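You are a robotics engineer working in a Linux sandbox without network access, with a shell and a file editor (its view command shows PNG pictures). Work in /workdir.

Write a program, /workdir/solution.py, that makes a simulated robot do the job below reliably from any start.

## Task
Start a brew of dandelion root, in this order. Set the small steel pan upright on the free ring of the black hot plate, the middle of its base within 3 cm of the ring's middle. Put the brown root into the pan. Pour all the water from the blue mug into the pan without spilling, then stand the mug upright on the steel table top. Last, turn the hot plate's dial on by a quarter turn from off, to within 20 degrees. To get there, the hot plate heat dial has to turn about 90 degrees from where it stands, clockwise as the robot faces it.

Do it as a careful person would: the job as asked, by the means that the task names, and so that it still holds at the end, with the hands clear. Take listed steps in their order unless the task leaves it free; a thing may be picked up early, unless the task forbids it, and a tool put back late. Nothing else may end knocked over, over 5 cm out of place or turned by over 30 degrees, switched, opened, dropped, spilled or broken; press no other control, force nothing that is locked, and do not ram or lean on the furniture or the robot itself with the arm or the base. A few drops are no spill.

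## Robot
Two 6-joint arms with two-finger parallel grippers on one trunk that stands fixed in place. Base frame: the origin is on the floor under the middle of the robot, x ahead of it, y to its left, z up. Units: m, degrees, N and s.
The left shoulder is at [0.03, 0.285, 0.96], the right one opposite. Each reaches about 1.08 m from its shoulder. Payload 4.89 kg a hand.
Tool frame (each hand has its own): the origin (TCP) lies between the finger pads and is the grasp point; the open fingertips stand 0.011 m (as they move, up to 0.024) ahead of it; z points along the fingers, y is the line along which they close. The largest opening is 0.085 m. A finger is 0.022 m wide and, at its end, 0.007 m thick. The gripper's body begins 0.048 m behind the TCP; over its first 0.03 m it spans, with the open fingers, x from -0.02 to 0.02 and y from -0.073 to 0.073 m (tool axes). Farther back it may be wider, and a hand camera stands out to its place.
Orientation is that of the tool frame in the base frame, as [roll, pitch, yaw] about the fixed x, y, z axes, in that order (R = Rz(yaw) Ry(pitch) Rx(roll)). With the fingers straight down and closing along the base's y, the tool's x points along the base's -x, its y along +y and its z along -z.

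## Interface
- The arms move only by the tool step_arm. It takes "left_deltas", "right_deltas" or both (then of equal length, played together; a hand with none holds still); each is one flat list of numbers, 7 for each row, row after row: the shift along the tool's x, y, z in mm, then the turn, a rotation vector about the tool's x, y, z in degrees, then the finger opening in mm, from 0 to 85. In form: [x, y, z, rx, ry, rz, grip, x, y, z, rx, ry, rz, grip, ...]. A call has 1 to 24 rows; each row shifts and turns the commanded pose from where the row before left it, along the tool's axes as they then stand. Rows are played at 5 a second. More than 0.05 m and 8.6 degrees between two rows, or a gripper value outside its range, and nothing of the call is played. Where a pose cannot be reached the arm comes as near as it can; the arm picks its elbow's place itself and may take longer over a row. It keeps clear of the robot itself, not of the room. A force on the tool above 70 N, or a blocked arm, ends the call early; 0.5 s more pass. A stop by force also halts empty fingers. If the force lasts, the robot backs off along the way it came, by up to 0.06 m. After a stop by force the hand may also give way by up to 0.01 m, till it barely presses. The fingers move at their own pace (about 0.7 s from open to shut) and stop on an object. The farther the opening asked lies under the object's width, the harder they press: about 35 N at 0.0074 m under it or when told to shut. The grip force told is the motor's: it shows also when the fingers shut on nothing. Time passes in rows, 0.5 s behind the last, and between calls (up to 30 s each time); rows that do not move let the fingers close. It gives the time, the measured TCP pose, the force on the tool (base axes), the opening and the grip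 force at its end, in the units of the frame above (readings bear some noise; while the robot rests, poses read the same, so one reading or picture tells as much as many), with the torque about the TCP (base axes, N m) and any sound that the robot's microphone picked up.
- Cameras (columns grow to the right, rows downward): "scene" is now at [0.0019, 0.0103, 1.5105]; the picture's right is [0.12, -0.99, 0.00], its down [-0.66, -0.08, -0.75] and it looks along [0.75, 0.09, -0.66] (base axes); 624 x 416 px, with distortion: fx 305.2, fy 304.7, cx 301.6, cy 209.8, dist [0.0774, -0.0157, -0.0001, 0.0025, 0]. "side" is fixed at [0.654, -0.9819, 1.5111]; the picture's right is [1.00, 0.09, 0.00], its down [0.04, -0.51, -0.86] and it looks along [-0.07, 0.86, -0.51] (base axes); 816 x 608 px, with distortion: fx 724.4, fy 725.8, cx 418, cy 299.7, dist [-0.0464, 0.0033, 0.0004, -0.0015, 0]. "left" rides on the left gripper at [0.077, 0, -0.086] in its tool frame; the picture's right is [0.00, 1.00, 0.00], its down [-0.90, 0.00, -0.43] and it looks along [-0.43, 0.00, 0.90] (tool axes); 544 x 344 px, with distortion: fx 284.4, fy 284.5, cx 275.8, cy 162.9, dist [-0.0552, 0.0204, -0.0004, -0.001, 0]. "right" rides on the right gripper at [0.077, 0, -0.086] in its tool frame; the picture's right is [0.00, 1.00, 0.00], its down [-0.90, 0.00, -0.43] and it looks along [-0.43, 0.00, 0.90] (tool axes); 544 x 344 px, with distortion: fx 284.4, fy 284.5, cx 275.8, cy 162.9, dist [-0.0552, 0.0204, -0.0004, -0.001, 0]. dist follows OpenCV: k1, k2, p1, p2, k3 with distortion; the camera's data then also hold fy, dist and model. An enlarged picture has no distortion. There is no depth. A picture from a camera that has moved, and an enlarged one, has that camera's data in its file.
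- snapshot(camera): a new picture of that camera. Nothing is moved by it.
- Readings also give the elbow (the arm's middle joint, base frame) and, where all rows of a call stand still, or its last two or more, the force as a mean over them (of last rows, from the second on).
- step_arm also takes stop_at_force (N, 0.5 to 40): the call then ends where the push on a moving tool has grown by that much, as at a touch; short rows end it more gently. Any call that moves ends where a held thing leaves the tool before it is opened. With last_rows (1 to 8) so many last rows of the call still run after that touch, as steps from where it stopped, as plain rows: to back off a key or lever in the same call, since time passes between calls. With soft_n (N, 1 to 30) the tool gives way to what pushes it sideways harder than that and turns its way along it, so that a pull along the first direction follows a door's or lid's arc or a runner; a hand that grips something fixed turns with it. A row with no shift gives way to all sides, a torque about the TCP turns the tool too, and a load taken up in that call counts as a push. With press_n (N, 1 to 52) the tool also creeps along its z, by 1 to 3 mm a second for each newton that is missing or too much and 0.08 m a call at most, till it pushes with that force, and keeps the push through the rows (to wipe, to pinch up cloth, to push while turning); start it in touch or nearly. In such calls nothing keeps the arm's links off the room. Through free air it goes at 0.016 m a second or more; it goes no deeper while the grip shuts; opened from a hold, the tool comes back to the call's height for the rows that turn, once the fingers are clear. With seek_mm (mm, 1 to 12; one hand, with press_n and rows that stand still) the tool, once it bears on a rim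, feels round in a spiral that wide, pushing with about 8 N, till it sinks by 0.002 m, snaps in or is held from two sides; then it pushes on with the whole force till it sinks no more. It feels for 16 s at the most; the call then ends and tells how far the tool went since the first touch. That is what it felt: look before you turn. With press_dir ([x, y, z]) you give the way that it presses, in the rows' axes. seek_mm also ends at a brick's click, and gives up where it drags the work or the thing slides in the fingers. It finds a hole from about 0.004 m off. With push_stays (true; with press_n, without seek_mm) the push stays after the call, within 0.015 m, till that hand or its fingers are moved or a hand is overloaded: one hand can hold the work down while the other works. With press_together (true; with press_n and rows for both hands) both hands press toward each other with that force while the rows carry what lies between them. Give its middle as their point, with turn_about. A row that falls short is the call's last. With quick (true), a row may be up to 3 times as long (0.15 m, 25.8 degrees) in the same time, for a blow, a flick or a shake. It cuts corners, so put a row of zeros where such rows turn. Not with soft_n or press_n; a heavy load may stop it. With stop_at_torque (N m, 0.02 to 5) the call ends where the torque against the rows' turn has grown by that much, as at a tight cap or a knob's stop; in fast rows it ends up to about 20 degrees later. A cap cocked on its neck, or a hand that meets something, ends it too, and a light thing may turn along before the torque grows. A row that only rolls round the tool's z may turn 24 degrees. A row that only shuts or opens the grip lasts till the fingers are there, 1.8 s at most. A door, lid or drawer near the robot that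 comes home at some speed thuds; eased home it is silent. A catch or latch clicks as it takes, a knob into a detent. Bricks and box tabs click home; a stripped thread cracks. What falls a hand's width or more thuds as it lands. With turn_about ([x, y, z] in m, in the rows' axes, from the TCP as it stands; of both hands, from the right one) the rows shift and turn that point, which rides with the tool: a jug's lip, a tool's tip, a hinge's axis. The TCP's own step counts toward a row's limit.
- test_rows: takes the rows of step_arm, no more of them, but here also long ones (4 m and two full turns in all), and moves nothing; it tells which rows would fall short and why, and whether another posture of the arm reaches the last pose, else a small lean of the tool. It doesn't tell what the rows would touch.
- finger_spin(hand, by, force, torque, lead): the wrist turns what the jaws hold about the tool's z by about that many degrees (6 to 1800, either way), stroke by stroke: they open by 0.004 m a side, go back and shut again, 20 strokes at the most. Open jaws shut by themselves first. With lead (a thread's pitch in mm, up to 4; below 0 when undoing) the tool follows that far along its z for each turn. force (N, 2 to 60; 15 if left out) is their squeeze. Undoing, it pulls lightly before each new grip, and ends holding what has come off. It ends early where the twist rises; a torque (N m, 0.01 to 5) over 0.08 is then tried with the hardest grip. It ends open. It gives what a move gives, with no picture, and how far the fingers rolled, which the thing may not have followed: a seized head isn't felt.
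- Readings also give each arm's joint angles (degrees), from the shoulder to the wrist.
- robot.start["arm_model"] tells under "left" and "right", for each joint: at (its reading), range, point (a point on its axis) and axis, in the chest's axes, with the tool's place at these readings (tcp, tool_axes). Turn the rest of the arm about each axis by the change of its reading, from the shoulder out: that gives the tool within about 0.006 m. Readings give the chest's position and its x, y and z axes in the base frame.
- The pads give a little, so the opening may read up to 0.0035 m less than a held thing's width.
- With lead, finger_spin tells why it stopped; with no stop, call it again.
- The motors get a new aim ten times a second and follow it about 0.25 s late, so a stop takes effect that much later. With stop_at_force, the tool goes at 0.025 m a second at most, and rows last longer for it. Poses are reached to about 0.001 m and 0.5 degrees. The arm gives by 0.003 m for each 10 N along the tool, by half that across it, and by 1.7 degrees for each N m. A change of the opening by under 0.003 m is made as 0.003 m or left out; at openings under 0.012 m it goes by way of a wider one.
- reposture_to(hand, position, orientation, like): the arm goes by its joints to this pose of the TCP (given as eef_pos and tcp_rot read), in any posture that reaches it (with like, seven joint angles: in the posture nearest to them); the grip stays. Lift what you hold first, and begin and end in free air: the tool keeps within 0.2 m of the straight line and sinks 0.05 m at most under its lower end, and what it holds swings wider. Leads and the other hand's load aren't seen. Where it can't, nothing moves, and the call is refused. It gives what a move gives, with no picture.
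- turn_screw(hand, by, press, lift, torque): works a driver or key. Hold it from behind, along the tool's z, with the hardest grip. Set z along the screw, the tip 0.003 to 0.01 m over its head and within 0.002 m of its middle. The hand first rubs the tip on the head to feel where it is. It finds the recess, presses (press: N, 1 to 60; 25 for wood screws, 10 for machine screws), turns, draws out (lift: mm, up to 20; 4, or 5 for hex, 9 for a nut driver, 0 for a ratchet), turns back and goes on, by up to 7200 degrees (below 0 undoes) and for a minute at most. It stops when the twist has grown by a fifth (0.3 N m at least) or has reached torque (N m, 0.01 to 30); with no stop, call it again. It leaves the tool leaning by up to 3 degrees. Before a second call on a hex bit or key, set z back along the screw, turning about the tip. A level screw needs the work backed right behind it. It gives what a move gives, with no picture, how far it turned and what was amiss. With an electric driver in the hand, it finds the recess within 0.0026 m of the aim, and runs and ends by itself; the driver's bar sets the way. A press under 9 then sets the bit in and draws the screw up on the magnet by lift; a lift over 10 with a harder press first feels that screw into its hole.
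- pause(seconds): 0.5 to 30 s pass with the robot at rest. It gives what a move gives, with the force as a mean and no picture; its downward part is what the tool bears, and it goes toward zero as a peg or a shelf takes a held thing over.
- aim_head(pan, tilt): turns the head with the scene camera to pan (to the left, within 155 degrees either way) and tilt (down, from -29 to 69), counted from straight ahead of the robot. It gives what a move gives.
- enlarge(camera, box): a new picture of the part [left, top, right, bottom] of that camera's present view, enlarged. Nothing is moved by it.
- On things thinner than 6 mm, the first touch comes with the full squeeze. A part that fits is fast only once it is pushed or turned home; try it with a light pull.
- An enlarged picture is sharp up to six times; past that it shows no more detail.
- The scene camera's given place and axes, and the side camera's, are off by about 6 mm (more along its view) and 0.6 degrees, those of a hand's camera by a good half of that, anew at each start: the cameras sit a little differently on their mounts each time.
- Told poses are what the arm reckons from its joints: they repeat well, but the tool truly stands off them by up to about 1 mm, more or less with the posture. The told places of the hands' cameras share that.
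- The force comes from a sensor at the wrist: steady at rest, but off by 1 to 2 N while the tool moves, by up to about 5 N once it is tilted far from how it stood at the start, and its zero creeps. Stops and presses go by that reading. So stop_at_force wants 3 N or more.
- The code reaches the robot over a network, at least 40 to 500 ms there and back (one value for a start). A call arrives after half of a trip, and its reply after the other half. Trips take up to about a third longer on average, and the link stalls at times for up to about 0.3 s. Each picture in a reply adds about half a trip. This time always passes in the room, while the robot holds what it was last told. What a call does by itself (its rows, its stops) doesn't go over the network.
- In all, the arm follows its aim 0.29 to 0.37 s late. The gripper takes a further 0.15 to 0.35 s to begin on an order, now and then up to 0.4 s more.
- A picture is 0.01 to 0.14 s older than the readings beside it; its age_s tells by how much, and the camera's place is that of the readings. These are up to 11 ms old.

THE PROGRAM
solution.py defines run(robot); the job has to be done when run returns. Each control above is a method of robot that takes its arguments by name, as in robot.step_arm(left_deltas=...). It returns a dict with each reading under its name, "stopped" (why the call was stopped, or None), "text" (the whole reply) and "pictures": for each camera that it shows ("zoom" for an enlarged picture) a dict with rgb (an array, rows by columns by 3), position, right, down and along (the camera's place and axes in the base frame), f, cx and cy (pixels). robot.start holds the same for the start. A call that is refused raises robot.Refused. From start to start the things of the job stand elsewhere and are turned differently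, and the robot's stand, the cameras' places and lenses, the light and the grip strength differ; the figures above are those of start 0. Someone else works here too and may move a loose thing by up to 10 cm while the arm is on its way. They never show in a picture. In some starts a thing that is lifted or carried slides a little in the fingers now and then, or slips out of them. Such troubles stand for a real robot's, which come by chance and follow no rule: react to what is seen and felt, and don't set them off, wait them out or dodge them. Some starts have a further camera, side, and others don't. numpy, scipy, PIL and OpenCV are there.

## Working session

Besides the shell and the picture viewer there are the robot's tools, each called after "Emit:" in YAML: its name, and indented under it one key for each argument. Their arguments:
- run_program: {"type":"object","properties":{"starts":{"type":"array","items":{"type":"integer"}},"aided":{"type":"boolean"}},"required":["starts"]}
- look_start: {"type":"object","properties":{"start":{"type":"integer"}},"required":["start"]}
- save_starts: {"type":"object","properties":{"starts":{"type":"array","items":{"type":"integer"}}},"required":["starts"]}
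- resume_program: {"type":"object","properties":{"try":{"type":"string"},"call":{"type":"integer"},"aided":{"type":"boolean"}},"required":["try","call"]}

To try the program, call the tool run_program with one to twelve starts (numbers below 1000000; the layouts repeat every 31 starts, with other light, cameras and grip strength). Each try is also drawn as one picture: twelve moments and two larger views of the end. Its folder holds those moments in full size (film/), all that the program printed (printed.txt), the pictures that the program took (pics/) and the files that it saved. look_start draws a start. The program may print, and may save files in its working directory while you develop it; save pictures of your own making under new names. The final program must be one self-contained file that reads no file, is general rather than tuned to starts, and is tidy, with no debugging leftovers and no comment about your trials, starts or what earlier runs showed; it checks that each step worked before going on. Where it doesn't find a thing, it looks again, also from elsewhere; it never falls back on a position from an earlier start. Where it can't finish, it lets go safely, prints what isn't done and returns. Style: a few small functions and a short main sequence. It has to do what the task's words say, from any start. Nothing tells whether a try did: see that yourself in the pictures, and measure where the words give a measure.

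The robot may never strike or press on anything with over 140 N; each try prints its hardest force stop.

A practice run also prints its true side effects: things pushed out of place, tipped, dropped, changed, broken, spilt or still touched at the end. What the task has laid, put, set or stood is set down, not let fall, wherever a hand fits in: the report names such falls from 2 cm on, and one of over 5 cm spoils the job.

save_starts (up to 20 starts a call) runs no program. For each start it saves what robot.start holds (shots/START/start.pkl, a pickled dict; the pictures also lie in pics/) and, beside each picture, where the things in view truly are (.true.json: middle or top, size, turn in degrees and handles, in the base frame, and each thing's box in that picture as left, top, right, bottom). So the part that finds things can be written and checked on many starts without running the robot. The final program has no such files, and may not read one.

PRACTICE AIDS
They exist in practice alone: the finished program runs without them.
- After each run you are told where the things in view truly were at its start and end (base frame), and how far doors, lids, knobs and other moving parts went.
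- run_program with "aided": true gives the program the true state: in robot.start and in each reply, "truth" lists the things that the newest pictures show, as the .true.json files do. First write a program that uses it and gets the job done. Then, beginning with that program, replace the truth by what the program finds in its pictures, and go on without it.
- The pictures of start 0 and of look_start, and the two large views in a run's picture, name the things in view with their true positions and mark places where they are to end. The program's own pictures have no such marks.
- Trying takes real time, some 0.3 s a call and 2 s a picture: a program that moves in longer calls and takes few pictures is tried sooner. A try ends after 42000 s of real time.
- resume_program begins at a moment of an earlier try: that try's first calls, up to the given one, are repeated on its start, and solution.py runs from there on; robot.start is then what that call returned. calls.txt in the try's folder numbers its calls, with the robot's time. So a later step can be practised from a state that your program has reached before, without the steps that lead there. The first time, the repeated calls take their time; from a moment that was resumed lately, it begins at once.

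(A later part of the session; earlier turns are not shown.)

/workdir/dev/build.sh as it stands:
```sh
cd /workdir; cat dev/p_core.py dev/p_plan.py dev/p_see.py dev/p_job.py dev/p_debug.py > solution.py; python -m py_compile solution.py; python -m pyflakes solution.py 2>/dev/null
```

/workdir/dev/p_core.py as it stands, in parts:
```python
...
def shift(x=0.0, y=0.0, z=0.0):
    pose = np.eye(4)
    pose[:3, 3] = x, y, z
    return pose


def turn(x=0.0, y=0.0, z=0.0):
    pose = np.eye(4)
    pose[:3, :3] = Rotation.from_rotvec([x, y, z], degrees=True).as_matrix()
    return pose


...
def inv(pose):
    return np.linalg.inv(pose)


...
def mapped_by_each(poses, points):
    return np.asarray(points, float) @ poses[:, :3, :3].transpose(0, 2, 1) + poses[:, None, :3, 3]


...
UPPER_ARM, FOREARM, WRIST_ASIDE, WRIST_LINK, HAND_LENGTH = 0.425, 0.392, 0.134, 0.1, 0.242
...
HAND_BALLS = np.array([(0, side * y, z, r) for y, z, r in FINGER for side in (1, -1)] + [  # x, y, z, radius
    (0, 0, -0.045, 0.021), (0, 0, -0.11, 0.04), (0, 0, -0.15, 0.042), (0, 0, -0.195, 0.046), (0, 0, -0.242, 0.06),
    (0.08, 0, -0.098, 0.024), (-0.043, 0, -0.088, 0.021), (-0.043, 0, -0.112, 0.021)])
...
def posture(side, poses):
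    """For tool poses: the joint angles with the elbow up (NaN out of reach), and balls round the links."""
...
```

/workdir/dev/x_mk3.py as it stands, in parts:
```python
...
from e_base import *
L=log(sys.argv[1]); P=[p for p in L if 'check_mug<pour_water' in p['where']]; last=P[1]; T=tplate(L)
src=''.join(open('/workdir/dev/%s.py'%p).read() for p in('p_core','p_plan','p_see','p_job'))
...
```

View /workdir/dev/mugs_135.png

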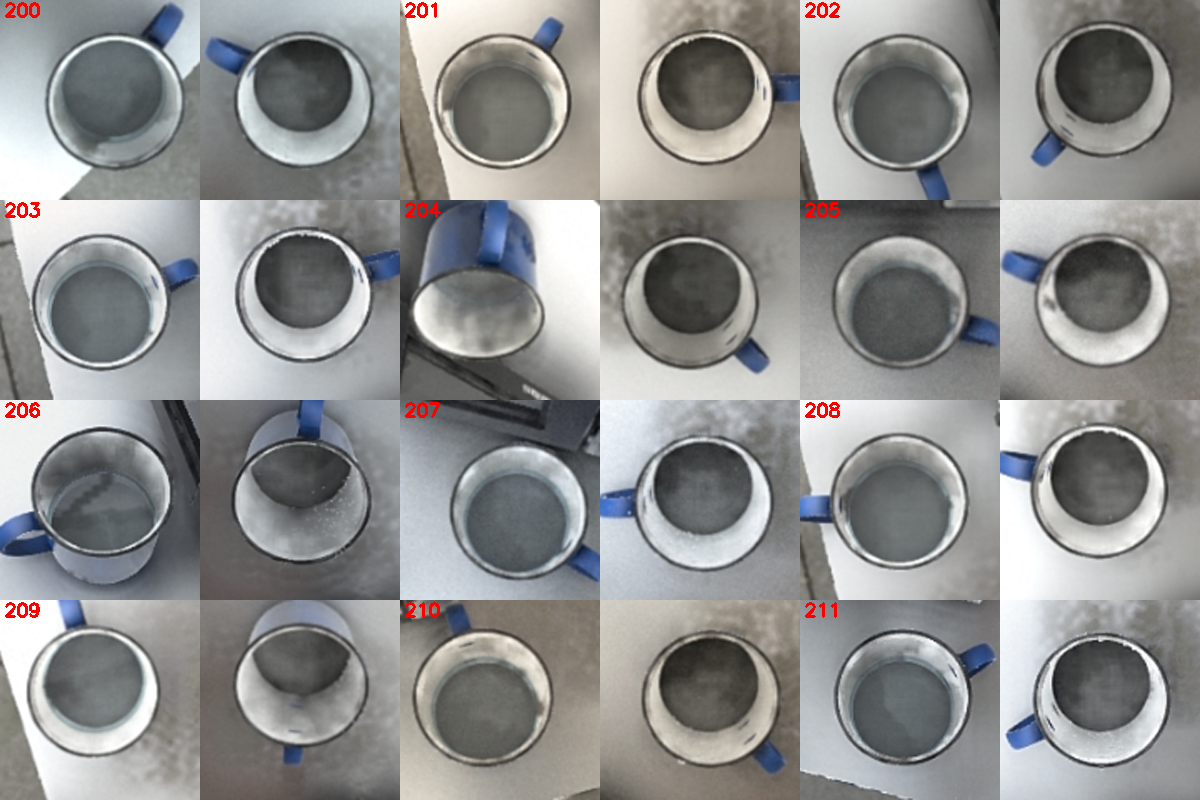

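Emit:
run_program:
  starts: [212,213,214,215,216,217,226,227,228,229,230,231]

```text
start 212: the program ran to its end; ended at 361 s after 160 calls; force stops 0; side effects: none; picture: runs/136_start212/film.png
truly, at the start (base frame, m): milk pan middle [0.868, 0.039, 0.949], turned 180.0 degrees; hot plate top [0.815, -0.2, 0.965], turned -90.0 degrees; dandelion root middle [0.582, -0.184, 0.908], turned -74.0 degrees; enamel mug middle [0.642, 0.174, 0.94], turned 109.0 degrees; cooking table top top [0.824, 0.15, 0.9], turned -90.0 degrees; hot plate heat dial middle [0.619, -0.28, 0.937], turned to 210.0 degrees (shut 210.0, open 0.0); mini oven temperature dial middle [0.683, 0.268, 1.092], turned to -0.0 degrees (shut 0.0, open 270.0); mini oven timer dial middle [0.683, 0.268, 0.994], turned to -0.0 degrees (shut 0.0, open 270.0); hot plate middle [0.795, -0.2, 0.932], turned -90.0 degrees
truly, at the end (base frame, m): milk pan middle [0.781, -0.262, 1.014], turned -113.0 degrees; hot plate top [0.815, -0.2, 0.965], turned -90.0 degrees; dandelion root middle [0.84, -0.186, 1.008], turned -75.0 degrees; pan top [0.813, -0.194, 0.97], turned -113.0 degrees; enamel mug middle [0.646, 0.092, 0.94], turned 93.0 degrees; cooking table top top [0.824, 0.15, 0.9], turned -90.0 degrees; hot plate heat dial middle [0.618, -0.279, 0.937], turned to 117.7 degrees (shut 210.0, open 0.0)
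truly, parts that move: hot plate heat dial turns from 210 (shut) to 0 (open) degrees: 210 at the start, 117.7 to 210 on the way, 117.7 at the end; mini oven temperature dial turns from 0 (shut) to 270 (open) degrees: -0 at the start, -0 to -0 on the way, -0 at the end; mini oven timer dial turns from 0 (shut) to 270 (open) degrees: -0 at the start, -0 to -0 on the way, -0 at the end; mini oven door turns from 0 (shut) to 88 (open) degrees: -0 at the start, -0 to -0 on the way, -0 at the end; kettle lid turns from 0 (shut) to 82 (open) degrees: -0 at the start, -0 to -0 on the way, -0 at the end; kettle switch turns from 0 (shut) to 14 (open) degrees: 0 at the start, 0 to 0 on the way, 0 at the end
the pan seems to have been moved. I'll try again.
The brew is started.

start 213: the program ran to its end; ended at 236 s after 103 calls; force stops 0; side effects: none; picture: runs/136_start213/film.png
truly, at the start (base frame, m): milk pan middle [0.534, 0.679, 0.949], turned -135.0 degrees; hot plate top [0.718, 0.435, 0.965], turned -45.0 degrees; dandelion root middle [0.458, 0.304, 0.908], turned 137.0 degrees; enamel mug middle [0.308, 0.541, 0.94], turned 135.0 degrees; cooking table top top [0.477, 0.689, 0.9], turned -45.0 degrees; hot plate heat dial middle [0.635, 0.24, 0.937], turned to 210.0 degrees (shut 210.0, open 0.0); mini oven door middle [0.147, 0.838, 1.043], turned to -0.0 degrees (shut 0.0, open 88.0); mini oven temperature dial middle [0.293, 0.673, 1.092], turned to -0.0 degrees (shut 0.0, open 270.0); mini oven timer dial middle [0.293, 0.673, 0.994], turned to -0.0 degrees (shut 0.0, open 270.0)
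truly, at the end (base frame, m): milk pan middle [0.734, 0.361, 1.014], turned -78.0 degrees; hot plate top [0.717, 0.435, 0.965], turned -45.0 degrees; dandelion root middle [0.73, 0.456, 1.004], turned 145.0 degrees; pan top [0.721, 0.435, 0.97], turned -78.0 degrees; enamel mug middle [0.399, 0.528, 0.94], turned 81.0 degrees; cooking table top top [0.477, 0.689, 0.9], turned -45.0 degrees; hot plate heat dial middle [0.634, 0.24, 0.937], turned to 119.9 degrees (shut 210.0, open 0.0); mini oven temperature dial middle [0.293, 0.673, 1.092], turned to -0.0 degrees (shut 0.0, open 270.0); mini oven timer dial middle [0.293, 0.673, 0.994], turned to -0.0 degrees (shut 0.0, open 270.0); mini oven door middle [0.147, 0.838, 1.043], turned to -0.0 degrees (shut 0.0, open 88.0)
truly, parts that move: hot plate heat dial turns from 210 (shut) to 0 (open) degrees: 210 at the start, 119.9 to 210 on the way, 119.9 at the end; mini oven door turns from 0 (shut) to 88 (open) degrees: -0 at the start, -0 to -0 on the way, -0 at the end; mini oven temperature dial turns from 0 (shut) to 270 (open) degrees: -0 at the start, -0 to -0 on the way, -0 at the end; mini oven timer dial turns from 0 (shut) to 270 (open) degrees: -0 at the start, -0 to -0 on the way, -0 at the end; kettle lid turns from 0 (shut) to 82 (open) degrees: -0 at the start, -0 to -0 on the way, -0 at the end
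The brew is started.

start 214: the program ran to its end; ended at 285 s after 111 calls; force stops 0; side effects: none; picture: runs/136_start214/film.png
truly, at the start (base frame, m): milk pan middle [0.922, -0.019, 0.949], turned 180.0 degrees; hot plate top [0.865, -0.25, 0.965], turned -90.0 degrees; dandelion root middle [0.731, -0.01, 0.908], turned -90.0 degrees; enamel mug middle [0.63, 0.23, 0.94], turned -101.0 degrees; cooking table top top [0.874, 0.1, 0.9], turned -90.0 degrees; hot plate heat dial middle [0.669, -0.33, 0.937], turned to 210.0 degrees (shut 210.0, open 0.0); mini oven temperature dial middle [0.733, 0.219, 1.092], turned to -0.0 degrees (shut 0.0, open 270.0)
truly, at the end (base frame, m): milk pan middle [0.824, -0.31, 1.014], turned -123.0 degrees; hot plate top [0.865, -0.25, 0.965], turned -90.0 degrees; dandelion root middle [0.893, -0.242, 1.006], turned 91.0 degrees; pan top [0.867, -0.249, 0.97], turned -123.0 degrees; enamel mug middle [0.687, 0.025, 0.94], turned -151.0 degrees; cooking table top top [0.874, 0.1, 0.9], turned -90.0 degrees; hot plate heat dial middle [0.668, -0.329, 0.937], turned to 119.7 degrees (shut 210.0, open 0.0)
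truly, parts that move: hot plate heat dial turns from 210 (shut) to 0 (open) degrees: 210 at the start, 119.7 to 210 on the way, 119.7 at the end; mini oven temperature dial turns from 0 (shut) to 270 (open) degrees: -0 at the start, -0 to -0 on the way, -0 at the end; mini oven timer dial turns from 0 (shut) to 270 (open) degrees: -0 at the start, -0 to -0 on the way, -0 at the end; kettle lid turns from 0 (shut) to 82 (open) degrees: -0 at the start, -0 to -0 on the way, -0 at the end; mini oven door turns from 0 (shut) to 88 (open) degrees: -0 at the start, -0 to -0 on the way, -0 at the end; kettle switch turns from 0 (shut) to 14 (open) degrees: 0 at the start, 0 to 0 on the way, 0 at the end
the arm was stopped: stopped in row 5 (right hand): the held thing left the tool; the commanded pose is now the measured one. I'll try again.
The brew is started.

start 215: the program ran to its end; ended at 578 s after 213 calls; force stops 0; side effects: none; picture: runs/136_start215/film.png
truly, at the start (base frame, m): milk pan middle [0.701, -0.582, 0.949], turned 135.0 degrees; hot plate top [0.471, -0.753, 0.965], turned -135.0 degrees; dandelion root middle [0.474, -0.512, 0.908], turned 136.0 degrees; enamel mug middle [0.723, -0.232, 0.94], turned 94.0 degrees; cooking table top top [0.724, -0.512, 0.9], turned -135.0 degrees; hot plate heat dial middle [0.275, -0.67, 0.937], turned to 210.0 degrees (shut 210.0, open 0.0); mini oven temperature dial middle [0.708, -0.328, 1.092], turned to -0.0 degrees (shut 0.0, open 270.0); hot plate middle [0.456, -0.739, 0.932], turned -135.0 degrees; mini oven timer dial middle [0.708, -0.328, 0.994], turned to -0.0 degrees (shut 0.0, open 270.0)
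truly, at the end (base frame, m): milk pan middle [0.391, -0.776, 1.014], turned -165.0 degrees; hot plate top [0.47, -0.754, 0.965], turned -134.0 degrees; dandelion root middle [0.454, -0.779, 1.005], turned 152.0 degrees; pan top [0.465, -0.761, 0.97], turned -165.0 degrees; enamel mug middle [0.561, -0.44, 0.94], turned 17.0 degrees; cooking table top top [0.724, -0.512, 0.9], turned -135.0 degrees; hot plate heat dial middle [0.273, -0.674, 0.937], turned to 116.4 degrees (shut 210.0, open 0.0); hot plate middle [0.455, -0.74, 0.932], turned -134.0 degrees
truly, parts that move: hot plate heat dial turns from 210 (shut) to 0 (open) degrees: 210 at the start, 116.4 to 210 on the way, 116.4 at the end; mini oven temperature dial turns from 0 (shut) to 270 (open) degrees: -0 at the start, -0 to -0 on the way, -0 at the end; mini oven timer dial turns from 0 (shut) to 270 (open) degrees: -0 at the start, -0 to 1.4 on the way, 1.4 at the end; mini oven door turns from 0 (shut) to 88 (open) degrees: -0 at the start, -0 to -0 on the way, -0 at the end
the arm was stopped: it fell short. I'll try again.
the arm was stopped: it fell short. I'll try again.
the arm was stopped: it fell short. I'll try again.
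The brew is started.

start 216: the program ran to its end; ended at 252 s after 103 calls; force stops 0; side effects: none; picture: runs/136_start216/film.png
truly, at the start (base frame, m): milk pan middle [0.795, 0.084, 0.949], turned 180.0 degrees; hot plate top [0.865, -0.2, 0.965], turned -90.0 degrees; dandelion root middle [0.615, 0.041, 0.908], turned 94.0 degrees; enamel mug middle [0.65, 0.297, 0.94], turned -124.0 degrees; cooking table top top [0.874, 0.15, 0.9], turned -90.0 degrees; hot plate heat dial middle [0.669, -0.28, 0.937], turned to 210.0 degrees (shut 210.0, open 0.0); mini oven temperature dial middle [0.733, 0.268, 1.092], turned to -0.0 degrees (shut 0.0, open 270.0); mini oven timer dial middle [0.733, 0.268, 0.994], turned to -0.0 degrees (shut 0.0, open 270.0)
truly, at the end (base frame, m): milk pan middle [0.871, -0.12, 1.014], turned 89.0 degrees; hot plate top [0.865, -0.199, 0.965], turned -91.0 degrees; dandelion root middle [0.891, -0.188, 1.005], turned 90.0 degrees; pan top [0.867, -0.194, 0.97], turned 89.0 degrees; enamel mug middle [0.689, 0.075, 0.94], turned -145.0 degrees; cooking table top top [0.874, 0.15, 0.9], turned -90.0 degrees; hot plate heat dial middle [0.668, -0.277, 0.937], turned to 120.2 degrees (shut 210.0, open 0.0)
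truly, parts that move: hot plate heat dial turns from 210 (shut) to 0 (open) degrees: 210 at the start, 120.2 to 210 on the way, 120.2 at the end; mini oven temperature dial turns from 0 (shut) to 270 (open) degrees: -0 at the start, -0 to -0 on the way, -0 at the end; mini oven timer dial turns from 0 (shut) to 270 (open) degrees: -0 at the start, -0 to -0 on the way, -0 at the end; mini oven door turns from 0 (shut) to 88 (open) degrees: -0 at the start, -0 to -0 on the way, -0 at the end; kettle switch turns from 0 (shut) to 14 (open) degrees: 0 at the start, 0 to 0 on the way, 0 at the end
The brew is started.

start 217: the program ran to its end; ended at 216 s after 101 calls; force stops 0; side effects: none; picture: runs/136_start217/film.png
truly, at the start (base frame, m): milk pan middle [0.78, 0.126, 0.949], turned 180.0 degrees; hot plate top [0.865, -0.2, 0.965], turned -90.0 degrees; dandelion root middle [0.601, -0.114, 0.908], turned -99.0 degrees; enamel mug middle [0.654, 0.342, 0.94], turned 111.0 degrees; hot plate heat dial middle [0.669, -0.28, 0.937], turned to 210.0 degrees (shut 210.0, open 0.0); mini oven temperature dial middle [0.733, 0.268, 1.092], turned to -0.0 degrees (shut 0.0, open 270.0); mini oven timer dial middle [0.733, 0.268, 0.994], turned to -0.0 degrees (shut 0.0, open 270.0); mini oven door middle [0.747, 0.489, 1.043], turned to -0.0 degrees (shut 0.0, open 88.0)
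truly, at the end (base frame, m): milk pan middle [0.87, -0.135, 1.014], turned 92.0 degrees; hot plate top [0.865, -0.201, 0.965], turned -90.0 degrees; dandelion root middle [0.886, -0.201, 1.004], turned -60.0 degrees; pan top [0.869, -0.21, 0.97], turned 92.0 degrees; enamel mug middle [0.684, 0.083, 0.94], turned 164.0 degrees; cooking table top top [0.874, 0.15, 0.9], turned -90.0 degrees; hot plate heat dial middle [0.669, -0.281, 0.937], turned to 120.7 degrees (shut 210.0, open 0.0)
truly, parts that move: hot plate heat dial turns from 210 (shut) to 0 (open) degrees: 210 at the start, 120.7 to 210 on the way, 120.7 at the end; mini oven temperature dial turns from 0 (shut) to 270 (open) degrees: -0 at the start, -0 to -0 on the way, -0 at the end; mini oven timer dial turns from 0 (shut) to 270 (open) degrees: -0 at the start, -0 to -0 on the way, -0 at the end; mini oven door turns from 0 (shut) to 88 (open) degrees: -0 at the start, -0 to -0 on the way, -0 at the end; kettle lid turns from 0 (shut) to 82 (open) degrees: -0 at the start, -0 to -0 on the way, -0 at the end; kettle switch turns from 0 (shut) to 14 (open) degrees: 0 at the start, 0 to 0 on the way, 0 at the end
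The brew is started.

start 226: the program ran to its end; ended at 58 s after 34 calls; force stops 0; side effects: none; picture: runs/136_start226/film.png
truly, at the start (base frame, m): milk pan middle [0.9, 0.061, 0.949], turned 180.0 degrees; hot plate top [0.865, -0.2, 0.965], turned -90.0 degrees; dandelion root middle [0.594, -0.137, 0.908], turned -90.0 degrees; enamel mug middle [0.65, 0.165, 0.94], turned 90.0 degrees; cooking table top top [0.874, 0.15, 0.9], turned -90.0 degrees; hot plate heat dial middle [0.669, -0.28, 0.937], turned to 210.0 degrees (shut 210.0, open 0.0); mini oven temperature dial middle [0.733, 0.268, 1.092], turned to -0.0 degrees (shut 0.0, open 270.0)
truly, at the end (base frame, m): milk pan middle [0.908, 0.133, 0.949], turned 177.0 degrees; hot plate top [0.865, -0.2, 0.965], turned -90.0 degrees; dandelion root middle [0.594, -0.137, 0.908], turned -90.0 degrees; pan top [0.983, 0.126, 0.905], turned 177.0 degrees; enamel mug middle [0.65, 0.165, 0.94], turned 90.0 degrees; cooking table top top [0.874, 0.15, 0.9], turned -90.0 degrees; hot plate heat dial middle [0.669, -0.28, 0.937], turned to 210.0 degrees (shut 210.0, open 0.0); mini oven temperature dial middle [0.733, 0.268, 1.092], turned to -0.0 degrees (shut 0.0, open 270.0); mini oven timer dial middle [0.733, 0.268, 0.994], turned to -0.0 degrees (shut 0.0, open 270.0); mini oven plug middle [1.188, 0.11, 1.12], turned -90.0 degrees; hot plate middle [0.845, -0.2, 0.932], turned -90.0 degrees; hot plate plug middle [1.188, -0.12, 1.12], turned -90.0 degrees; mini oven cord middle [1.148, 0.157, 0.949]; hot plate cord middle [1.131, -0.136, 0.952]
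truly, parts that move: hot plate heat dial turns from 210 (shut) to 0 (open) degrees: 210 at the start, 210 to 210 on the way, 210 at the end; mini oven temperature dial turns from 0 (shut) to 270 (open) degrees: -0 at the start, -0 to -0 on the way, -0 at the end; mini oven timer dial turns from 0 (shut) to 270 (open) degrees: -0 at the start, -0 to -0 on the way, -0 at the end
the pan seems to have been moved. I'll try again.
the pan is out of reach. I'll try again.
the pan is out of reach. I'll try again.
the pan is out of reach. I'll try again.
the pan is out of reach.
Stopping, as that went wrong too often.
Not done: set the pan on the ring; put the root into the pan; pour the water; stand the mug on the table; turn the dial.

start 227: the program ran to its end; ended at 232 s after 103 calls; force stops 0; side effects: none; picture: runs/136_start227/film.png
truly, at the start (base frame, m): milk pan middle [0.887, 0.096, 0.949], turned 180.0 degrees; hot plate top [0.865, -0.25, 0.965], turned -90.0 degrees; dandelion root middle [0.654, -0.039, 0.908], turned -135.0 degrees; enamel mug middle [0.657, 0.141, 0.94], turned -71.0 degrees; cooking table top top [0.874, 0.1, 0.9], turned -90.0 degrees; hot plate heat dial middle [0.669, -0.33, 0.937], turned to 210.0 degrees (shut 210.0, open 0.0); mini oven temperature dial middle [0.733, 0.219, 1.092], turned to -0.0 degrees (shut 0.0, open 270.0)
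truly, at the end (base frame, m): milk pan middle [0.866, -0.181, 1.014], turned 93.0 degrees; hot plate top [0.865, -0.25, 0.965], turned -90.0 degrees; dandelion root middle [0.891, -0.252, 1.005], turned 85.0 degrees; pan top [0.866, -0.256, 0.97], turned 93.0 degrees; enamel mug middle [0.698, 0.016, 0.94], turned -142.0 degrees; cooking table top top [0.874, 0.1, 0.9], turned -90.0 degrees; hot plate heat dial middle [0.669, -0.33, 0.937], turned to 120.4 degrees (shut 210.0, open 0.0)
truly, parts that move: hot plate heat dial turns from 210 (shut) to 0 (open) degrees: 210 at the start, 120.4 to 210 on the way, 120.4 at the end; mini oven temperature dial turns from 0 (shut) to 270 (open) degrees: -0 at the start, -0 to -0 on the way, -0 at the end; mini oven timer dial turns from 0 (shut) to 270 (open) degrees: -0 at the start, -0 to -0 on the way, -0 at the end; mini oven door turns from 0 (shut) to 88 (open) degrees: -0 at the start, -0 to -0 on the way, -0 at the end; kettle switch turns from 0 (shut) to 14 (open) degrees: 0 at the start, 0 to 0 on the way, 0 at the end
The brew is started.

start 228: the program ran to its end; ended at 233 s after 104 calls; force stops 0; side effects: none; picture: runs/136_start228/film.png
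truly, at the start (base frame, m): milk pan middle [0.808, 0.102, 0.949], turned 180.0 degrees; hot plate top [0.815, -0.2, 0.965], turned -90.0 degrees; dandelion root middle [0.571, -0.038, 0.908], turned 91.0 degrees; enamel mug middle [0.577, 0.181, 0.94], turned 179.0 degrees; cooking table top top [0.824, 0.15, 0.9], turned -90.0 degrees; hot plate heat dial middle [0.619, -0.28, 0.937], turned to 210.0 degrees (shut 210.0, open 0.0); mini oven temperature dial middle [0.683, 0.268, 1.092], turned to -0.0 degrees (shut 0.0, open 270.0); mini oven timer dial middle [0.683, 0.268, 0.994], turned to -0.0 degrees (shut 0.0, open 270.0); mini oven door middle [0.697, 0.489, 1.043], turned to -0.0 degrees (shut 0.0, open 88.0)
truly, at the end (base frame, m): milk pan middle [0.769, -0.259, 1.014], turned -131.0 degrees; hot plate top [0.816, -0.2, 0.965], turned -90.0 degrees; dandelion root middle [0.843, -0.193, 1.007], turned -66.0 degrees; pan top [0.82, -0.204, 0.97], turned -131.0 degrees; enamel mug middle [0.635, 0.086, 0.94], turned 157.0 degrees; cooking table top top [0.824, 0.15, 0.9], turned -90.0 degrees; hot plate heat dial middle [0.619, -0.281, 0.937], turned to 120.0 degrees (shut 210.0, open 0.0)
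truly, parts that move: hot plate heat dial turns from 210 (shut) to 0 (open) degrees: 210 at the start, 120 to 210 on the way, 120 at the end; mini oven temperature dial turns from 0 (shut) to 270 (open) degrees: -0 at the start, -0 to -0 on the way, -0 at the end; mini oven timer dial turns from 0 (shut) to 270 (open) degrees: -0 at the start, -0 to -0 on the way, -0 at the end; mini oven door turns from 0 (shut) to 88 (open) degrees: -0 at the start, -0 to -0 on the way, -0 at the end; kettle lid turns from 0 (shut) to 82 (open) degrees: -0 at the start, -0 to -0 on the way, -0 at the end; kettle switch turns from 0 (shut) to 14 (open) degrees: 0 at the start, 0 to 0 on the way, 0 at the end
The brew is started.

start 229: the program ran to its end; ended at 262 s after 113 calls; force stops 0; side effects: none; picture: runs/136_start229/film.png
truly, at the start (base frame, m): milk pan middle [0.806, 0.16, 0.949], turned 180.0 degrees; hot plate top [0.815, -0.15, 0.965], turned -90.0 degrees; dandelion root middle [0.586, -0.144, 0.908], turned 85.0 degrees; enamel mug middle [0.583, 0.103, 0.94], turned 0.0 degrees; cooking table top top [0.824, 0.2, 0.9], turned -90.0 degrees; hot plate heat dial middle [0.619, -0.23, 0.937], turned to 210.0 degrees (shut 210.0, open 0.0); mini oven temperature dial middle [0.683, 0.318, 1.092], turned to -0.0 degrees (shut 0.0, open 270.0)
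truly, at the end (base frame, m): milk pan middle [0.811, -0.079, 1.014], turned 96.0 degrees; hot plate top [0.815, -0.15, 0.965], turned -90.0 degrees; dandelion root middle [0.833, -0.149, 1.004], turned 93.0 degrees; pan top [0.816, -0.154, 0.97], turned 96.0 degrees; enamel mug middle [0.666, 0.125, 0.94], turned -15.0 degrees; cooking table top top [0.824, 0.2, 0.9], turned -90.0 degrees; hot plate heat dial middle [0.619, -0.23, 0.937], turned to 120.7 degrees (shut 210.0, open 0.0)
truly, parts that move: hot plate heat dial turns from 210 (shut) to 0 (open) degrees: 210 at the start, 120.7 to 210 on the way, 120.7 at the end; mini oven temperature dial turns from 0 (shut) to 270 (open) degrees: -0 at the start, -0 to -0 on the way, -0 at the end; mini oven timer dial turns from 0 (shut) to 270 (open) degrees: -0 at the start, -0 to -0 on the way, -0 at the end; mini oven door turns from 0 (shut) to 88 (open) degrees: -0 at the start, -0 to -0 on the way, -0 at the end; kettle switch turns from 0 (shut) to 14 (open) degrees: 0 at the start, 0 to 0 on the way, 0 at the end
The brew is started.

start 230: the program ran to its end; ended at 244 s after 117 calls; force stops 0; side effects: none; picture: runs/136_start230/film.png
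truly, at the start (base frame, m): milk pan middle [0.702, 0.083, 0.949], turned 180.0 degrees; hot plate top [0.815, -0.25, 0.965], turned -90.0 degrees; dandelion root middle [0.57, -0.2, 0.908], turned 80.0 degrees; pan top [0.777, 0.08, 0.905], turned 180.0 degrees; enamel mug middle [0.596, 0.261, 0.94], turned 119.0 degrees; cooking table top top [0.824, 0.1, 0.9], turned -90.0 degrees; hot plate heat dial middle [0.619, -0.33, 0.937], turned to 210.0 degrees (shut 210.0, open 0.0); mini oven temperature dial middle [0.683, 0.219, 1.092], turned to -0.0 degrees (shut 0.0, open 270.0); mini oven timer dial middle [0.683, 0.219, 0.994], turned to -0.0 degrees (shut 0.0, open 270.0); mini oven door middle [0.697, 0.439, 1.043], turned to -0.0 degrees (shut 0.0, open 88.0)
truly, at the end (base frame, m): milk pan middle [0.797, -0.179, 1.014], turned 98.0 degrees; hot plate top [0.815, -0.25, 0.965], turned -90.0 degrees; dandelion root middle [0.825, -0.244, 1.005], turned -64.0 degrees; pan top [0.804, -0.254, 0.97], turned 98.0 degrees; enamel mug middle [0.625, 0.039, 0.94], turned 145.0 degrees; cooking table top top [0.824, 0.1, 0.9], turned -90.0 degrees; hot plate heat dial middle [0.619, -0.33, 0.937], turned to 120.2 degrees (shut 210.0, open 0.0)
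truly, parts that move: hot plate heat dial turns from 210 (shut) to 0 (open) degrees: 210 at the start, 120.2 to 210 on the way, 120.2 at the end; mini oven temperature dial turns from 0 (shut) to 270 (open) degrees: -0 at the start, -0 to -0 on the way, -0 at the end; mini oven timer dial turns from 0 (shut) to 270 (open) degrees: -0 at the start, -0 to -0 on the way, -0 at the end; mini oven door turns from 0 (shut) to 88 (open) degrees: -0 at the start, -0 to -0 on the way, -0 at the end; kettle lid turns from 0 (shut) to 82 (open) degrees: -0 at the start, -0 to -0 on the way, -0 at the end; kettle switch turns from 0 (shut) to 14 (open) degrees: 0 at the start, 0 to 0 on the way, 0 at the end
The brew is started.

start 231: the program ran to its end; ended at 215 s after 102 calls; force stops 0; side effects: none; picture: runs/136_start231/film.png
truly, at the start (base frame, m): milk pan middle [0.716, -0.569, 0.949], turned 135.0 degrees; hot plate top [0.471, -0.753, 0.965], turned -135.0 degrees; dandelion root middle [0.439, -0.434, 0.908], turned 10.0 degrees; pan top [0.766, -0.624, 0.905], turned 135.0 degrees; enamel mug middle [0.679, -0.197, 0.94], turned -124.0 degrees; cooking table top top [0.724, -0.512, 0.9], turned -135.0 degrees; hot plate heat dial middle [0.275, -0.67, 0.937], turned to 210.0 degrees (shut 210.0, open 0.0); mini oven temperature dial middle [0.708, -0.328, 1.092], turned to -0.0 degrees (shut 0.0, open 270.0); hot plate middle [0.456, -0.739, 0.932], turned -135.0 degrees; mini oven timer dial middle [0.708, -0.328, 0.994], turned to -0.0 degrees (shut 0.0, open 270.0)
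truly, at the end (base frame, m): milk pan middle [0.397, -0.767, 1.014], turned -167.0 degrees; hot plate top [0.471, -0.752, 0.965], turned -135.0 degrees; dandelion root middle [0.492, -0.751, 1.004], turned -79.0 degrees; pan top [0.47, -0.755, 0.97], turned -167.0 degrees; enamel mug middle [0.538, -0.445, 0.94], turned -152.0 degrees; cooking table top top [0.724, -0.512, 0.9], turned -135.0 degrees; hot plate heat dial middle [0.275, -0.669, 0.937], turned to 120.7 degrees (shut 210.0, open 0.0); hot plate middle [0.456, -0.738, 0.932], turned -135.0 degrees
truly, parts that move: hot plate heat dial turns from 210 (shut) to 0 (open) degrees: 210 at the start, 120.7 to 210 on the way, 120.7 at the end; mini oven temperature dial turns from 0 (shut) to 270 (open) degrees: -0 at the start, -0 to -0 on the way, -0 at the end; mini oven timer dial turns from 0 (shut) to 270 (open) degrees: -0 at the start, -0 to -0 on the way, -0 at the end; mini oven door turns from 0 (shut) to 88 (open) degrees: -0 at the start, -0 to -0 on the way, -0 at the end
The brew is started.
```

```bash
cd /workdir && cp solution.py dev/final_136.py && sh dev/build.sh; cat runs/136_start215/calls.txt | awk '$4!="step_arm"{printf "%s %s %s; ", $1,$2,$4}' | cut -c1-1800
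```

```text
3 8.1 aim_head; 4 8.4 enlarge; 6 10.4 snapshot; 8 12.3 snapshot; 11 16.4 snapshot; 13 19.9 snapshot; 15 23.5 snapshot; 17 28.9 snapshot; 27 53.1 snapshot; 29 55.2 snapshot; 31 57.2 snapshot; 33 62.8 snapshot; 35 74.3 snapshot; 37 77.7 snapshot; 39 83.9 snapshot; 49 99.6 snapshot; 51 105.4 snapshot; 61 131.8 snapshot; 67 144.2 snapshot; 69 146.5 snapshot; 71 153.2 snapshot; 73 166.7 snapshot; 80 186.5 aim_head; 81 186.8 enlarge; 82 187.4 snapshot; 86 200.1 pause; 96 232.8 snapshot; 98 238.2 snapshot; 100 272.2 snapshot; 106 286.9 snapshot; 112 297.8 snapshot; 114 306.6 snapshot; 120 322.0 aim_head; 121 322.3 enlarge; 122 323.0 snapshot; 126 336.4 pause; 128 342.4 pause; 129 342.7 snapshot; 138 371.1 snapshot; 140 375.1 snapshot; 142 389.0 snapshot; 150 412.1 aim_head; 151 412.4 enlarge; 152 413.0 snapshot; 156 425.9 pause; 166 461.1 snapshot; 168 465.2 snapshot; 170 478.6 snapshot; 177 494.9 aim_head; 178 495.2 enlarge; 179 495.9 snapshot; 183 508.6 pause; 185 514.6 pause; 186 514.9 snapshot; 190 529.9 snapshot; 196 541.7 snapshot; 198 546.6 enlarge; 212 575.2 enlarge; 
```

View /workdir/runs/136_start215/film.png

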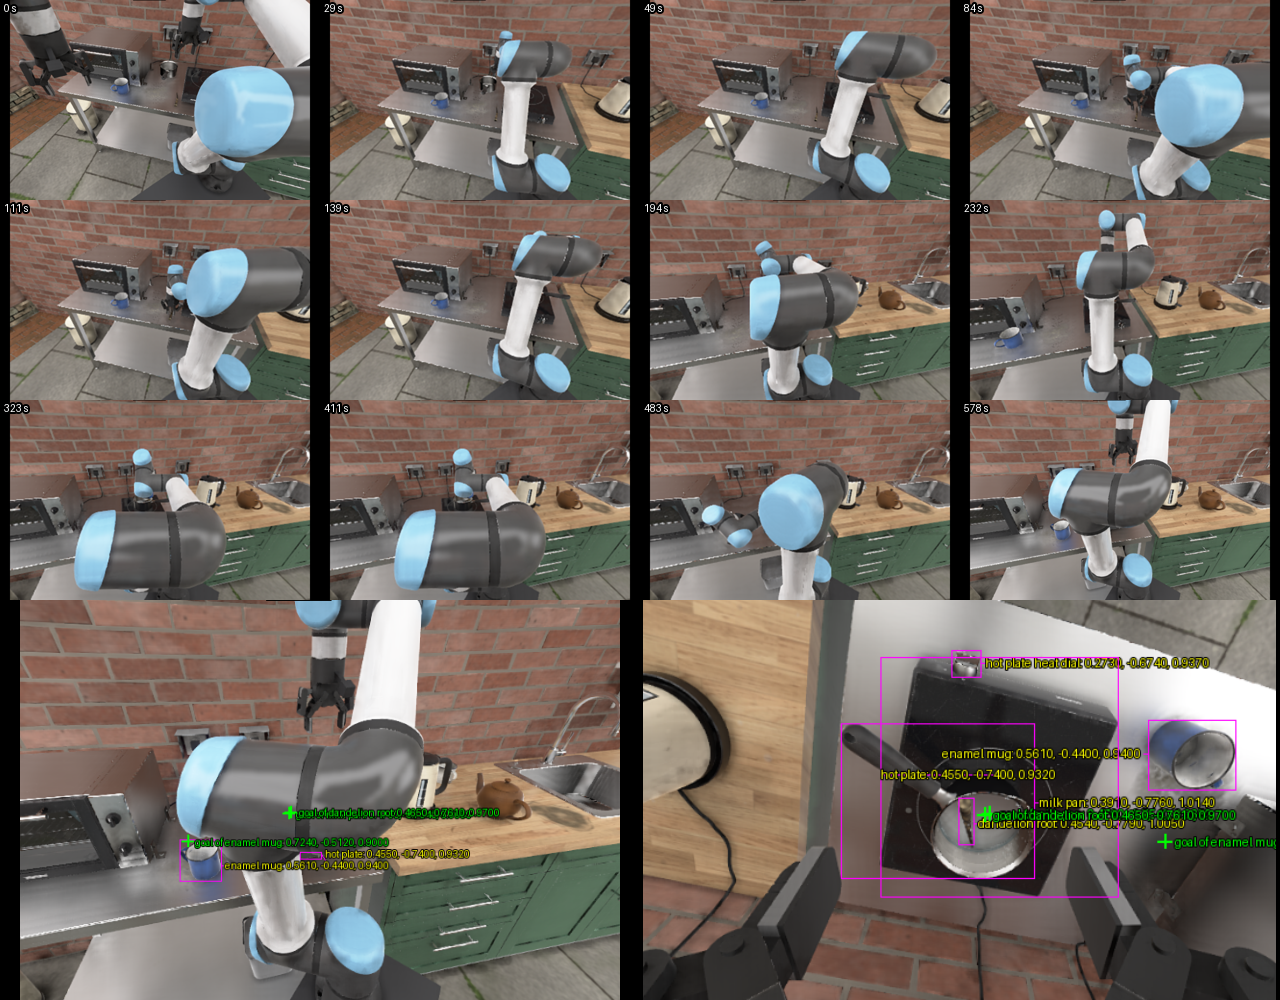

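Emit:
run_program:
  starts: [215]
  aided: true

```text
start 215: the program ran to its end; ended at 610 s after 236 calls; force stops 0; side effects: none; picture: runs/137_start215/film.png
truly, at the start (base frame, m): milk pan middle [0.701, -0.582, 0.949], turned 135.0 degrees; hot plate top [0.471, -0.753, 0.965], turned -135.0 degrees; dandelion root middle [0.474, -0.512, 0.908], turned 136.0 degrees; enamel mug middle [0.723, -0.232, 0.94], turned 94.0 degrees; cooking table top top [0.724, -0.512, 0.9], turned -135.0 degrees; hot plate heat dial middle [0.275, -0.67, 0.937], turned to 210.0 degrees (shut 210.0, open 0.0); mini oven temperature dial middle [0.708, -0.328, 1.092], turned to -0.0 degrees (shut 0.0, open 270.0); hot plate middle [0.456, -0.739, 0.932], turned -135.0 degrees; mini oven timer dial middle [0.708, -0.328, 0.994], turned to -0.0 degrees (shut 0.0, open 270.0)
truly, at the end (base frame, m): milk pan middle [0.391, -0.777, 1.014], turned -165.0 degrees; hot plate top [0.47, -0.754, 0.965], turned -134.0 degrees; dandelion root middle [0.459, -0.775, 1.004], turned 158.0 degrees; pan top [0.465, -0.76, 0.97], turned -165.0 degrees; enamel mug middle [0.556, -0.448, 0.94], turned -2.0 degrees; cooking table top top [0.724, -0.512, 0.9], turned -135.0 degrees; hot plate heat dial middle [0.273, -0.674, 0.937], turned to 116.9 degrees (shut 210.0, open 0.0); hot plate middle [0.455, -0.74, 0.932], turned -134.0 degrees
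truly, parts that move: hot plate heat dial turns from 210 (shut) to 0 (open) degrees: 210 at the start, 116.9 to 210 on the way, 116.9 at the end; mini oven temperature dial turns from 0 (shut) to 270 (open) degrees: -0 at the start, -0 to -0 on the way, -0 at the end; mini oven timer dial turns from 0 (shut) to 270 (open) degrees: -0 at the start, -0 to 6 on the way, 3.8 at the end; mini oven door turns from 0 (shut) to 88 (open) degrees: -0 at the start, -0 to -0 on the way, -0 at the end; kettle lid turns from 0 (shut) to 82 (open) degrees: -0 at the start, -0 to -0 on the way, -0 at the end
the arm was stopped: it fell short. I'll try again.
the arm was stopped: it fell short. I'll try again.
the arm was stopped: it fell short. I'll try again.
the arm was stopped: it fell short. I'll try again.
```

```bash
cd /workdir && grep -n "" runs/137_start215/debug.txt | sed -n '/pour plan/,$p' | grep -v "fit \|centred" | sed 's/play<//; s/<pour_water//; s/^\([0-9]*\): */\1 /' | cut -c1-110 | head -60
```

```text
53 . pour plan 0.61 @ take_mug
55 truth enamel mug (0.717, -0.237, 0.94, 86, 1) at squeeze<pinch<take_mug
56 . pinched 0.01 39.1 @ pinch<take_mug
57 truth enamel mug (0.717, -0.238, 0.967, 87, 2) at move<pinch<take_mug
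58 truth enamel mug (0.484, -0.498, 1.123, 100, 2) at move<go<carry<take_mug
59 truth enamel mug (0.403, -0.713, 1.122, 112, 2) at move<go<carry<take_mug
60 . glance None @ glance<take_mug
62 . mug tilt 0.59 slid 0.007 1 0.0088 @ check_mug
63 . pour 0.65 15.06 room 0.0339 @ pour_water
64 truth enamel mug (0.406, -0.713, 1.119, 127, 3) at move<go<carry
65 truth enamel mug (0.391, -0.712, 1.107, 123, 24) at move<tip_mug
66 truth enamel mug (0.404, -0.714, 1.099, 97, 77) at move<tip_mug
67 truth enamel mug (0.431, -0.716, 1.112, 72, 108) at move<tip_mug
69 . mug tilt 109.7 slid 0.008 5 0.0085 @ check_mug<tip_mug
70 the arm was stopped: it fell short. I'll try again.
71 truth enamel mug (0.391, -0.711, 1.108, 122, 25) at retrace<let_go
72 truth enamel mug (0.439, -0.626, 1.122, 104, 9) at retrace<let_go
73 truth enamel mug (0.63, -0.267, 1.057, 83, 11) at retrace<let_go
74 truth enamel mug (0.715, -0.242, 0.966, 85, 11) at retrace<let_go
75 truth enamel mug (0.716, -0.242, 0.943, 85, 11) at feel<retrace<let_go
76 truth enamel mug (0.718, -0.245, 0.94, 72, 0) at squeeze<let_go
77 . pan 1.28 0.67 0.08 @ locate<_loc<set_pan
78 = pan -0.001 -0.005 0.965 -119 err 5 1 1
79 . mug 1.39 0.56 0.38 @ locate<_loc<take_mug
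80 = mug -0.181 0.523 0.900 119 err -2 4 2
81 . pour plan 0.54 @ take_mug
83 truth enamel mug (0.712, -0.25, 0.941, 71, 2) at squeeze<pinch<take_mug
84 . pinched 0.0096 39.0 @ pinch<take_mug
85 truth enamel mug (0.712, -0.249, 0.969, 71, 2) at move<pinch<take_mug
86 truth enamel mug (0.479, -0.502, 1.122, 73, 2) at move<go<carry<take_mug
87 truth enamel mug (0.406, -0.721, 1.124, 76, 3) at move<go<carry<take_mug
88 . glance None @ glance<take_mug
90 . mug tilt 1.53 slid 0.007 2 0.0088 @ check_mug
91 . pour 0.78 1.55 room 0.0339 @ pour_water
92 truth enamel mug (0.41, -0.717, 1.12, 76, 3) at move<go<carry
93 truth enamel mug (0.395, -0.718, 1.102, 77, 26) at move<tip_mug
94 truth enamel mug (0.397, -0.719, 1.086, 87, 78) at move<tip_mug
95 truth enamel mug (0.417, -0.719, 1.1, 92, 109) at move<tip_mug
97 . mug tilt 108.69 slid 0.005 6 0.0085 @ check_mug<tip_mug
98 the arm was stopped: it fell short. I'll try again.
99 truth enamel mug (0.394, -0.718, 1.102, 77, 26) at retrace<let_go
100 truth enamel mug (0.443, -0.612, 1.124, 74, 5) at retrace<let_go
101 truth enamel mug (0.636, -0.266, 1.045, 71, 4) at retrace<let_go
102 truth enamel mug (0.711, -0.253, 0.964, 71, 6) at retrace<let_go
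103 truth enamel mug (0.711, -0.252, 0.942, 71, 6) at feel<retrace<let_go
104 truth enamel mug (0.711, -0.254, 0.94, 67, 0) at squeeze<let_go
105 . pan 1.21 0.46 0.0315 @ locate<_loc<set_pan
106 = pan 0.001 -0.005 0.965 -121 err 5 3 -1
107 . mug 1.4 0.14 0.36 @ locate<_loc<take_mug
108 . mug 1.41 0.43 0.36 @ locate<_loc<take_mug
109 = mug -0.175 0.510 0.900 109 err -5 -0 -3
110 . pour plan 0.71 @ take_mug
112 truth enamel mug (0.706, -0.259, 0.941, 60, 3) at squeeze<pinch<take_mug
113 . pinched 0.01 39.9 @ pinch<take_mug
114 truth enamel mug (0.705, -0.258, 0.966, 60, 1) at move<pinch<take_mug
115 truth enamel mug (0.471, -0.523, 1.126, 50, 2) at move<go<carry<take_mug
116 truth enamel mug (0.418, -0.712, 1.125, 46, 2) at move<go<carry<take_mug
117 . glance None @ glance<take_mug
119 . mug tilt 6.84 slid 0.007 7 0.01 @ check_mug
120 . pour 0.74 6.89 room 0.0402 @ pour_water
```

```bash
cd /workdir && awk '$4!="step_arm"{printf "%s %s; ", $1,$4}' runs/137_start215/calls.txt | cut -c230-700; echo; cat dev/p_core.py > solution.py; cat >> solution.py <<'P'


def run(robot):
    s=robot.start
    P=shift(*s['right_eef_pos']); P[:3,:3]=Rotation.from_euler('xyz',s['right_tcp_rot'],degrees=True).as_matrix()
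    print(s['text'][:700]); print(s['right_joint angles'], posture('right',P[None])[0].round(1))
    for d in ((0,0,.025),(0,0,-.02),(.025,0,0),(-.025,0,0),(0,.025,0),(0,-.025,0)):
        st=inv(P)@shift(*d)@P
        print(d, posture('right',(shift(*d)@P)[None])[0].round(0), robot.test_rows(right_deltas=[*map(float,st[:3,3]*1000),0,0,0,0])['text'][:200])
P
```

```text
67 snapshot; 69 snapshot; 71 snapshot; 73 snapshot; 80 aim_head; 81 enlarge; 82 snapshot; 86 pause; 88 pause; 89 snapshot; 99 snapshot; 101 snapshot; 103 snapshot; 110 aim_head; 111 enlarge; 112 snapshot; 116 pause; 118 pause; 119 snapshot; 129 snapshot; 131 snapshot; 133 snapshot; 135 snapshot; 142 aim_head; 143 enlarge; 144 snapshot; 148 pause; 150 pause; 151 snapshot; 161 snapshot; 163 snapshot; 165 snapshot; 167 snapshot; 169 snapshot; 171 snapshot; 173 snapshot;
```

Emit:
resume_program:
  try: "137_start215"
  call: 90

```text
start 215: the program ran to its end; ended at 215 s after 6 calls; force stops 0; side effects: mug tipped; mug is still touched; picture: runs/138_start215/film.png
truly, at the start (base frame, m): milk pan middle [0.701, -0.582, 0.949], turned 135.0 degrees; hot plate top [0.471, -0.753, 0.965], turned -135.0 degrees; dandelion root middle [0.474, -0.512, 0.908], turned 136.0 degrees; enamel mug middle [0.723, -0.232, 0.94], turned 94.0 degrees; cooking table top top [0.724, -0.512, 0.9], turned -135.0 degrees; hot plate heat dial middle [0.275, -0.67, 0.937], turned to 210.0 degrees (shut 210.0, open 0.0); mini oven temperature dial middle [0.708, -0.328, 1.092], turned to -0.0 degrees (shut 0.0, open 270.0); hot plate middle [0.456, -0.739, 0.932], turned -135.0 degrees; mini oven timer dial middle [0.708, -0.328, 0.994], turned to -0.0 degrees (shut 0.0, open 270.0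)
truly, at the end (base frame, m): milk pan middle [0.392, -0.774, 1.014], turned -165.0 degrees; hot plate top [0.471, -0.753, 0.965], turned -135.0 degrees; dandelion root middle [0.46, -0.777, 1.004], turned 161.0 degrees; pan top [0.466, -0.759, 0.97], turned -165.0 degrees; enamel mug middle [0.431, -0.716, 1.112], turned 72.0 degrees; cooking table top top [0.724, -0.512, 0.9], turned -135.0 degrees; hot plate heat dial middle [0.275, -0.67, 0.937], turned to 210.0 degrees (shut 210.0, open 0.0); hot plate middle [0.456, -0.739, 0.932], turned -135.0 degrees; hot plate cord middle [0.704, -0.896, 0.952]; hot plate plug middle [0.756, -0.925, 1.12], turned -135.0 degrees; mini oven plug middle [0.918, -0.762, 1.12], turned -135.0 degrees
truly, parts that move: hot plate heat dial turns from 210 (shut) to 0 (open) degrees: 210 at the start, 210 to 210 on the way, 210 at the end; mini oven temperature dial turns from 0 (shut) to 270 (open) degrees: -0 at the start, -0 to -0 on the way, -0 at the end; mini oven timer dial turns from 0 (shut) to 270 (open) degrees: -0 at the start, -0 to -0 on the way, -0 at the end; mini oven door turns from 0 (shut) to 88 (open) degrees: -0 at the start, -0 to -0 on the way, -0 at the end
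clock: 212.9
left_eef_pos: [0.3, 0.7005, 1.3201]
left_tcp_rot: [-179.9, 0.0, -149.9]
left_force: [0.7, -0.4, -0.2]
left_torque: [0.05, 0.1, 0.01]
left_grip_width: 0.0852
left_finger_force: 0.2
left_joint angles: [-70.7, -13.5, 0.0, 74.6, 61.1, 90.0, -40.6]
left_elbow: [0.0341, 0.324, 1.373]
right_eef_pos: [0.4632, -0.7524, 1.1215]
right_tcp_rot: [-89.7, -41.7, 101.2]
right_force: [-0.1, -0.4, 0.7]
right_torque: [-0.01, -0.27, 0.0]
right_grip_width: 0.0085
right_finger_force: 39.3
right_joint angles: [-35.0, 44.6, 0.0, 51.5, 5.8, 136.4, 48.6]
right_elbow: [0.309, -0.5848, 1.262]
right hand out of reach, approached as far as the arm can: row 1 (row 1: the arm would meet the robot's body; short
[-35.0, 44.6, 0.0, 51.5, 5.8, 136.4, 48.6] [[-35.   44.6  51.5   5.8 136.4  48.5]]
(0, 0, 0.025) [[-35.  44.  48.   2. 136.  49.]] right hand would fall short: row 1 (row 1: the arm would meet the robot's body; short by 0.024 m and 0.0 degrees; no clear posture reaches the last pose from here; it does with the tool turned by [2.0
(0, 0, -0.02) [[-35.  45.  54.   8. 136.  49.]] every row is in reach
(0.025, 0, 0) [[-34.  49.  44.   2. 135.  49.]] right hand would fall short: row 1 (row 1: the arm would meet the robot's body; short by 0.022 m and 0.0 degrees; no clear posture reaches the last pose from here; it does with the tool turned by [3.0
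(-0.025, 0, 0) [[-36.  41.  58.   9. 138.  49.]] every row is in reach
(0, 0.025, 0) [[-33.  43.  54.   7. 135.  49.]] every row is in reach
(0, -0.025, 0) [[-37.  47.  48.   4. 138.  49.]] right hand would fall short: row 1 (row 1: the arm would meet the robot's body; short by 0.023 m and 0.0 degrees; no clear posture reaches the last pose from here; it does with the tool turned by [2.0
```

```bash
cd /workdir && cat dev/p_core.py > solution.py; cat >> solution.py <<'P'


def own(side,poses):
    j,links,r=posture(side,poses)
    a,b=links[:,2],links[:,7]
    C=mapped_by_each(poses,HAND_BALLS[:,:3])
    t=np.clip(np.einsum('nki,ni->nk',C-a[:,None],b-a)/FOREARM**2,0,1)
    return j,np.linalg.norm(C-a[:,None]-t[...,None]*(b-a)[:,None],axis=2)-HAND_BALLS[:,3]

def run(robot):
    import pickle
    s=robot.start
    P=shift(*s['right_eef_pos']); P[:3,:3]=Rotation.from_euler('xyz',s['right_tcp_rot'],degrees=True).as_matrix()
    j0,(L,),_=posture('right',P[None]); j0=j0[0]
    knuckle=L[0]; across=(L[7]-L[0])/WRIST_ASIDE; wrist=P[:3,3]-HAND_LENGTH*P[:3,2]; link=(wrist-knuckle)/WRIST_LINK
    def about(p,ax,a): return shift(*p)@turn(*ax*a)@shift(*-p)
    def fk(dp,ds,dr): return about(knuckle,across,dp)@about(wrist,link,ds)@P@turn(z=dr)
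    sg=np.sign((posture('right',fk(5,5,5)[None])[0][0]-j0)[3:])
    def at(p,sw,r): return fk(*((np.array([p,sw,r])-j0[3:])*sg))
    rng=np.random.default_rng(1); out=[]
    def rows(path):
        R=[]
        for a,b in zip(path,path[1:]):
            st=inv(a)@b; R+=[*st[:3,3]*1000,*Rotation.from_matrix(st[:3,:3]).as_rotvec(degrees=True),0]
        return list(map(float,R))
    while len(out)<260:
        q=rng.uniform((-58,20,-160),(50,162,160)); T=at(*q); j,d=own('right',T[None]); d=np.delete(d[0],12)
        if not 0.02<d.min()<0.11: continue
        path=[P,at(30,j0[4],j0[5]),at(70,j0[4],j0[5]),at(70,q[1],(q[2]+j0[5])/2),at(70,q[1],q[2])]+[at(p,q[1],q[2]) for p in np.linspace(70,q[0],5)[1:]]
        try: t=robot.test_rows(right_deltas=rows(path))['text']
        except robot.Refused as e: t='refused '+str(e)
        out.append((q,j[0],own('right',T[None])[1][0],t))
    pickle.dump(out,open('self.pkl','wb')); print(own('right',P[None])[1].round(3))
P
```

```text
(no output)
```

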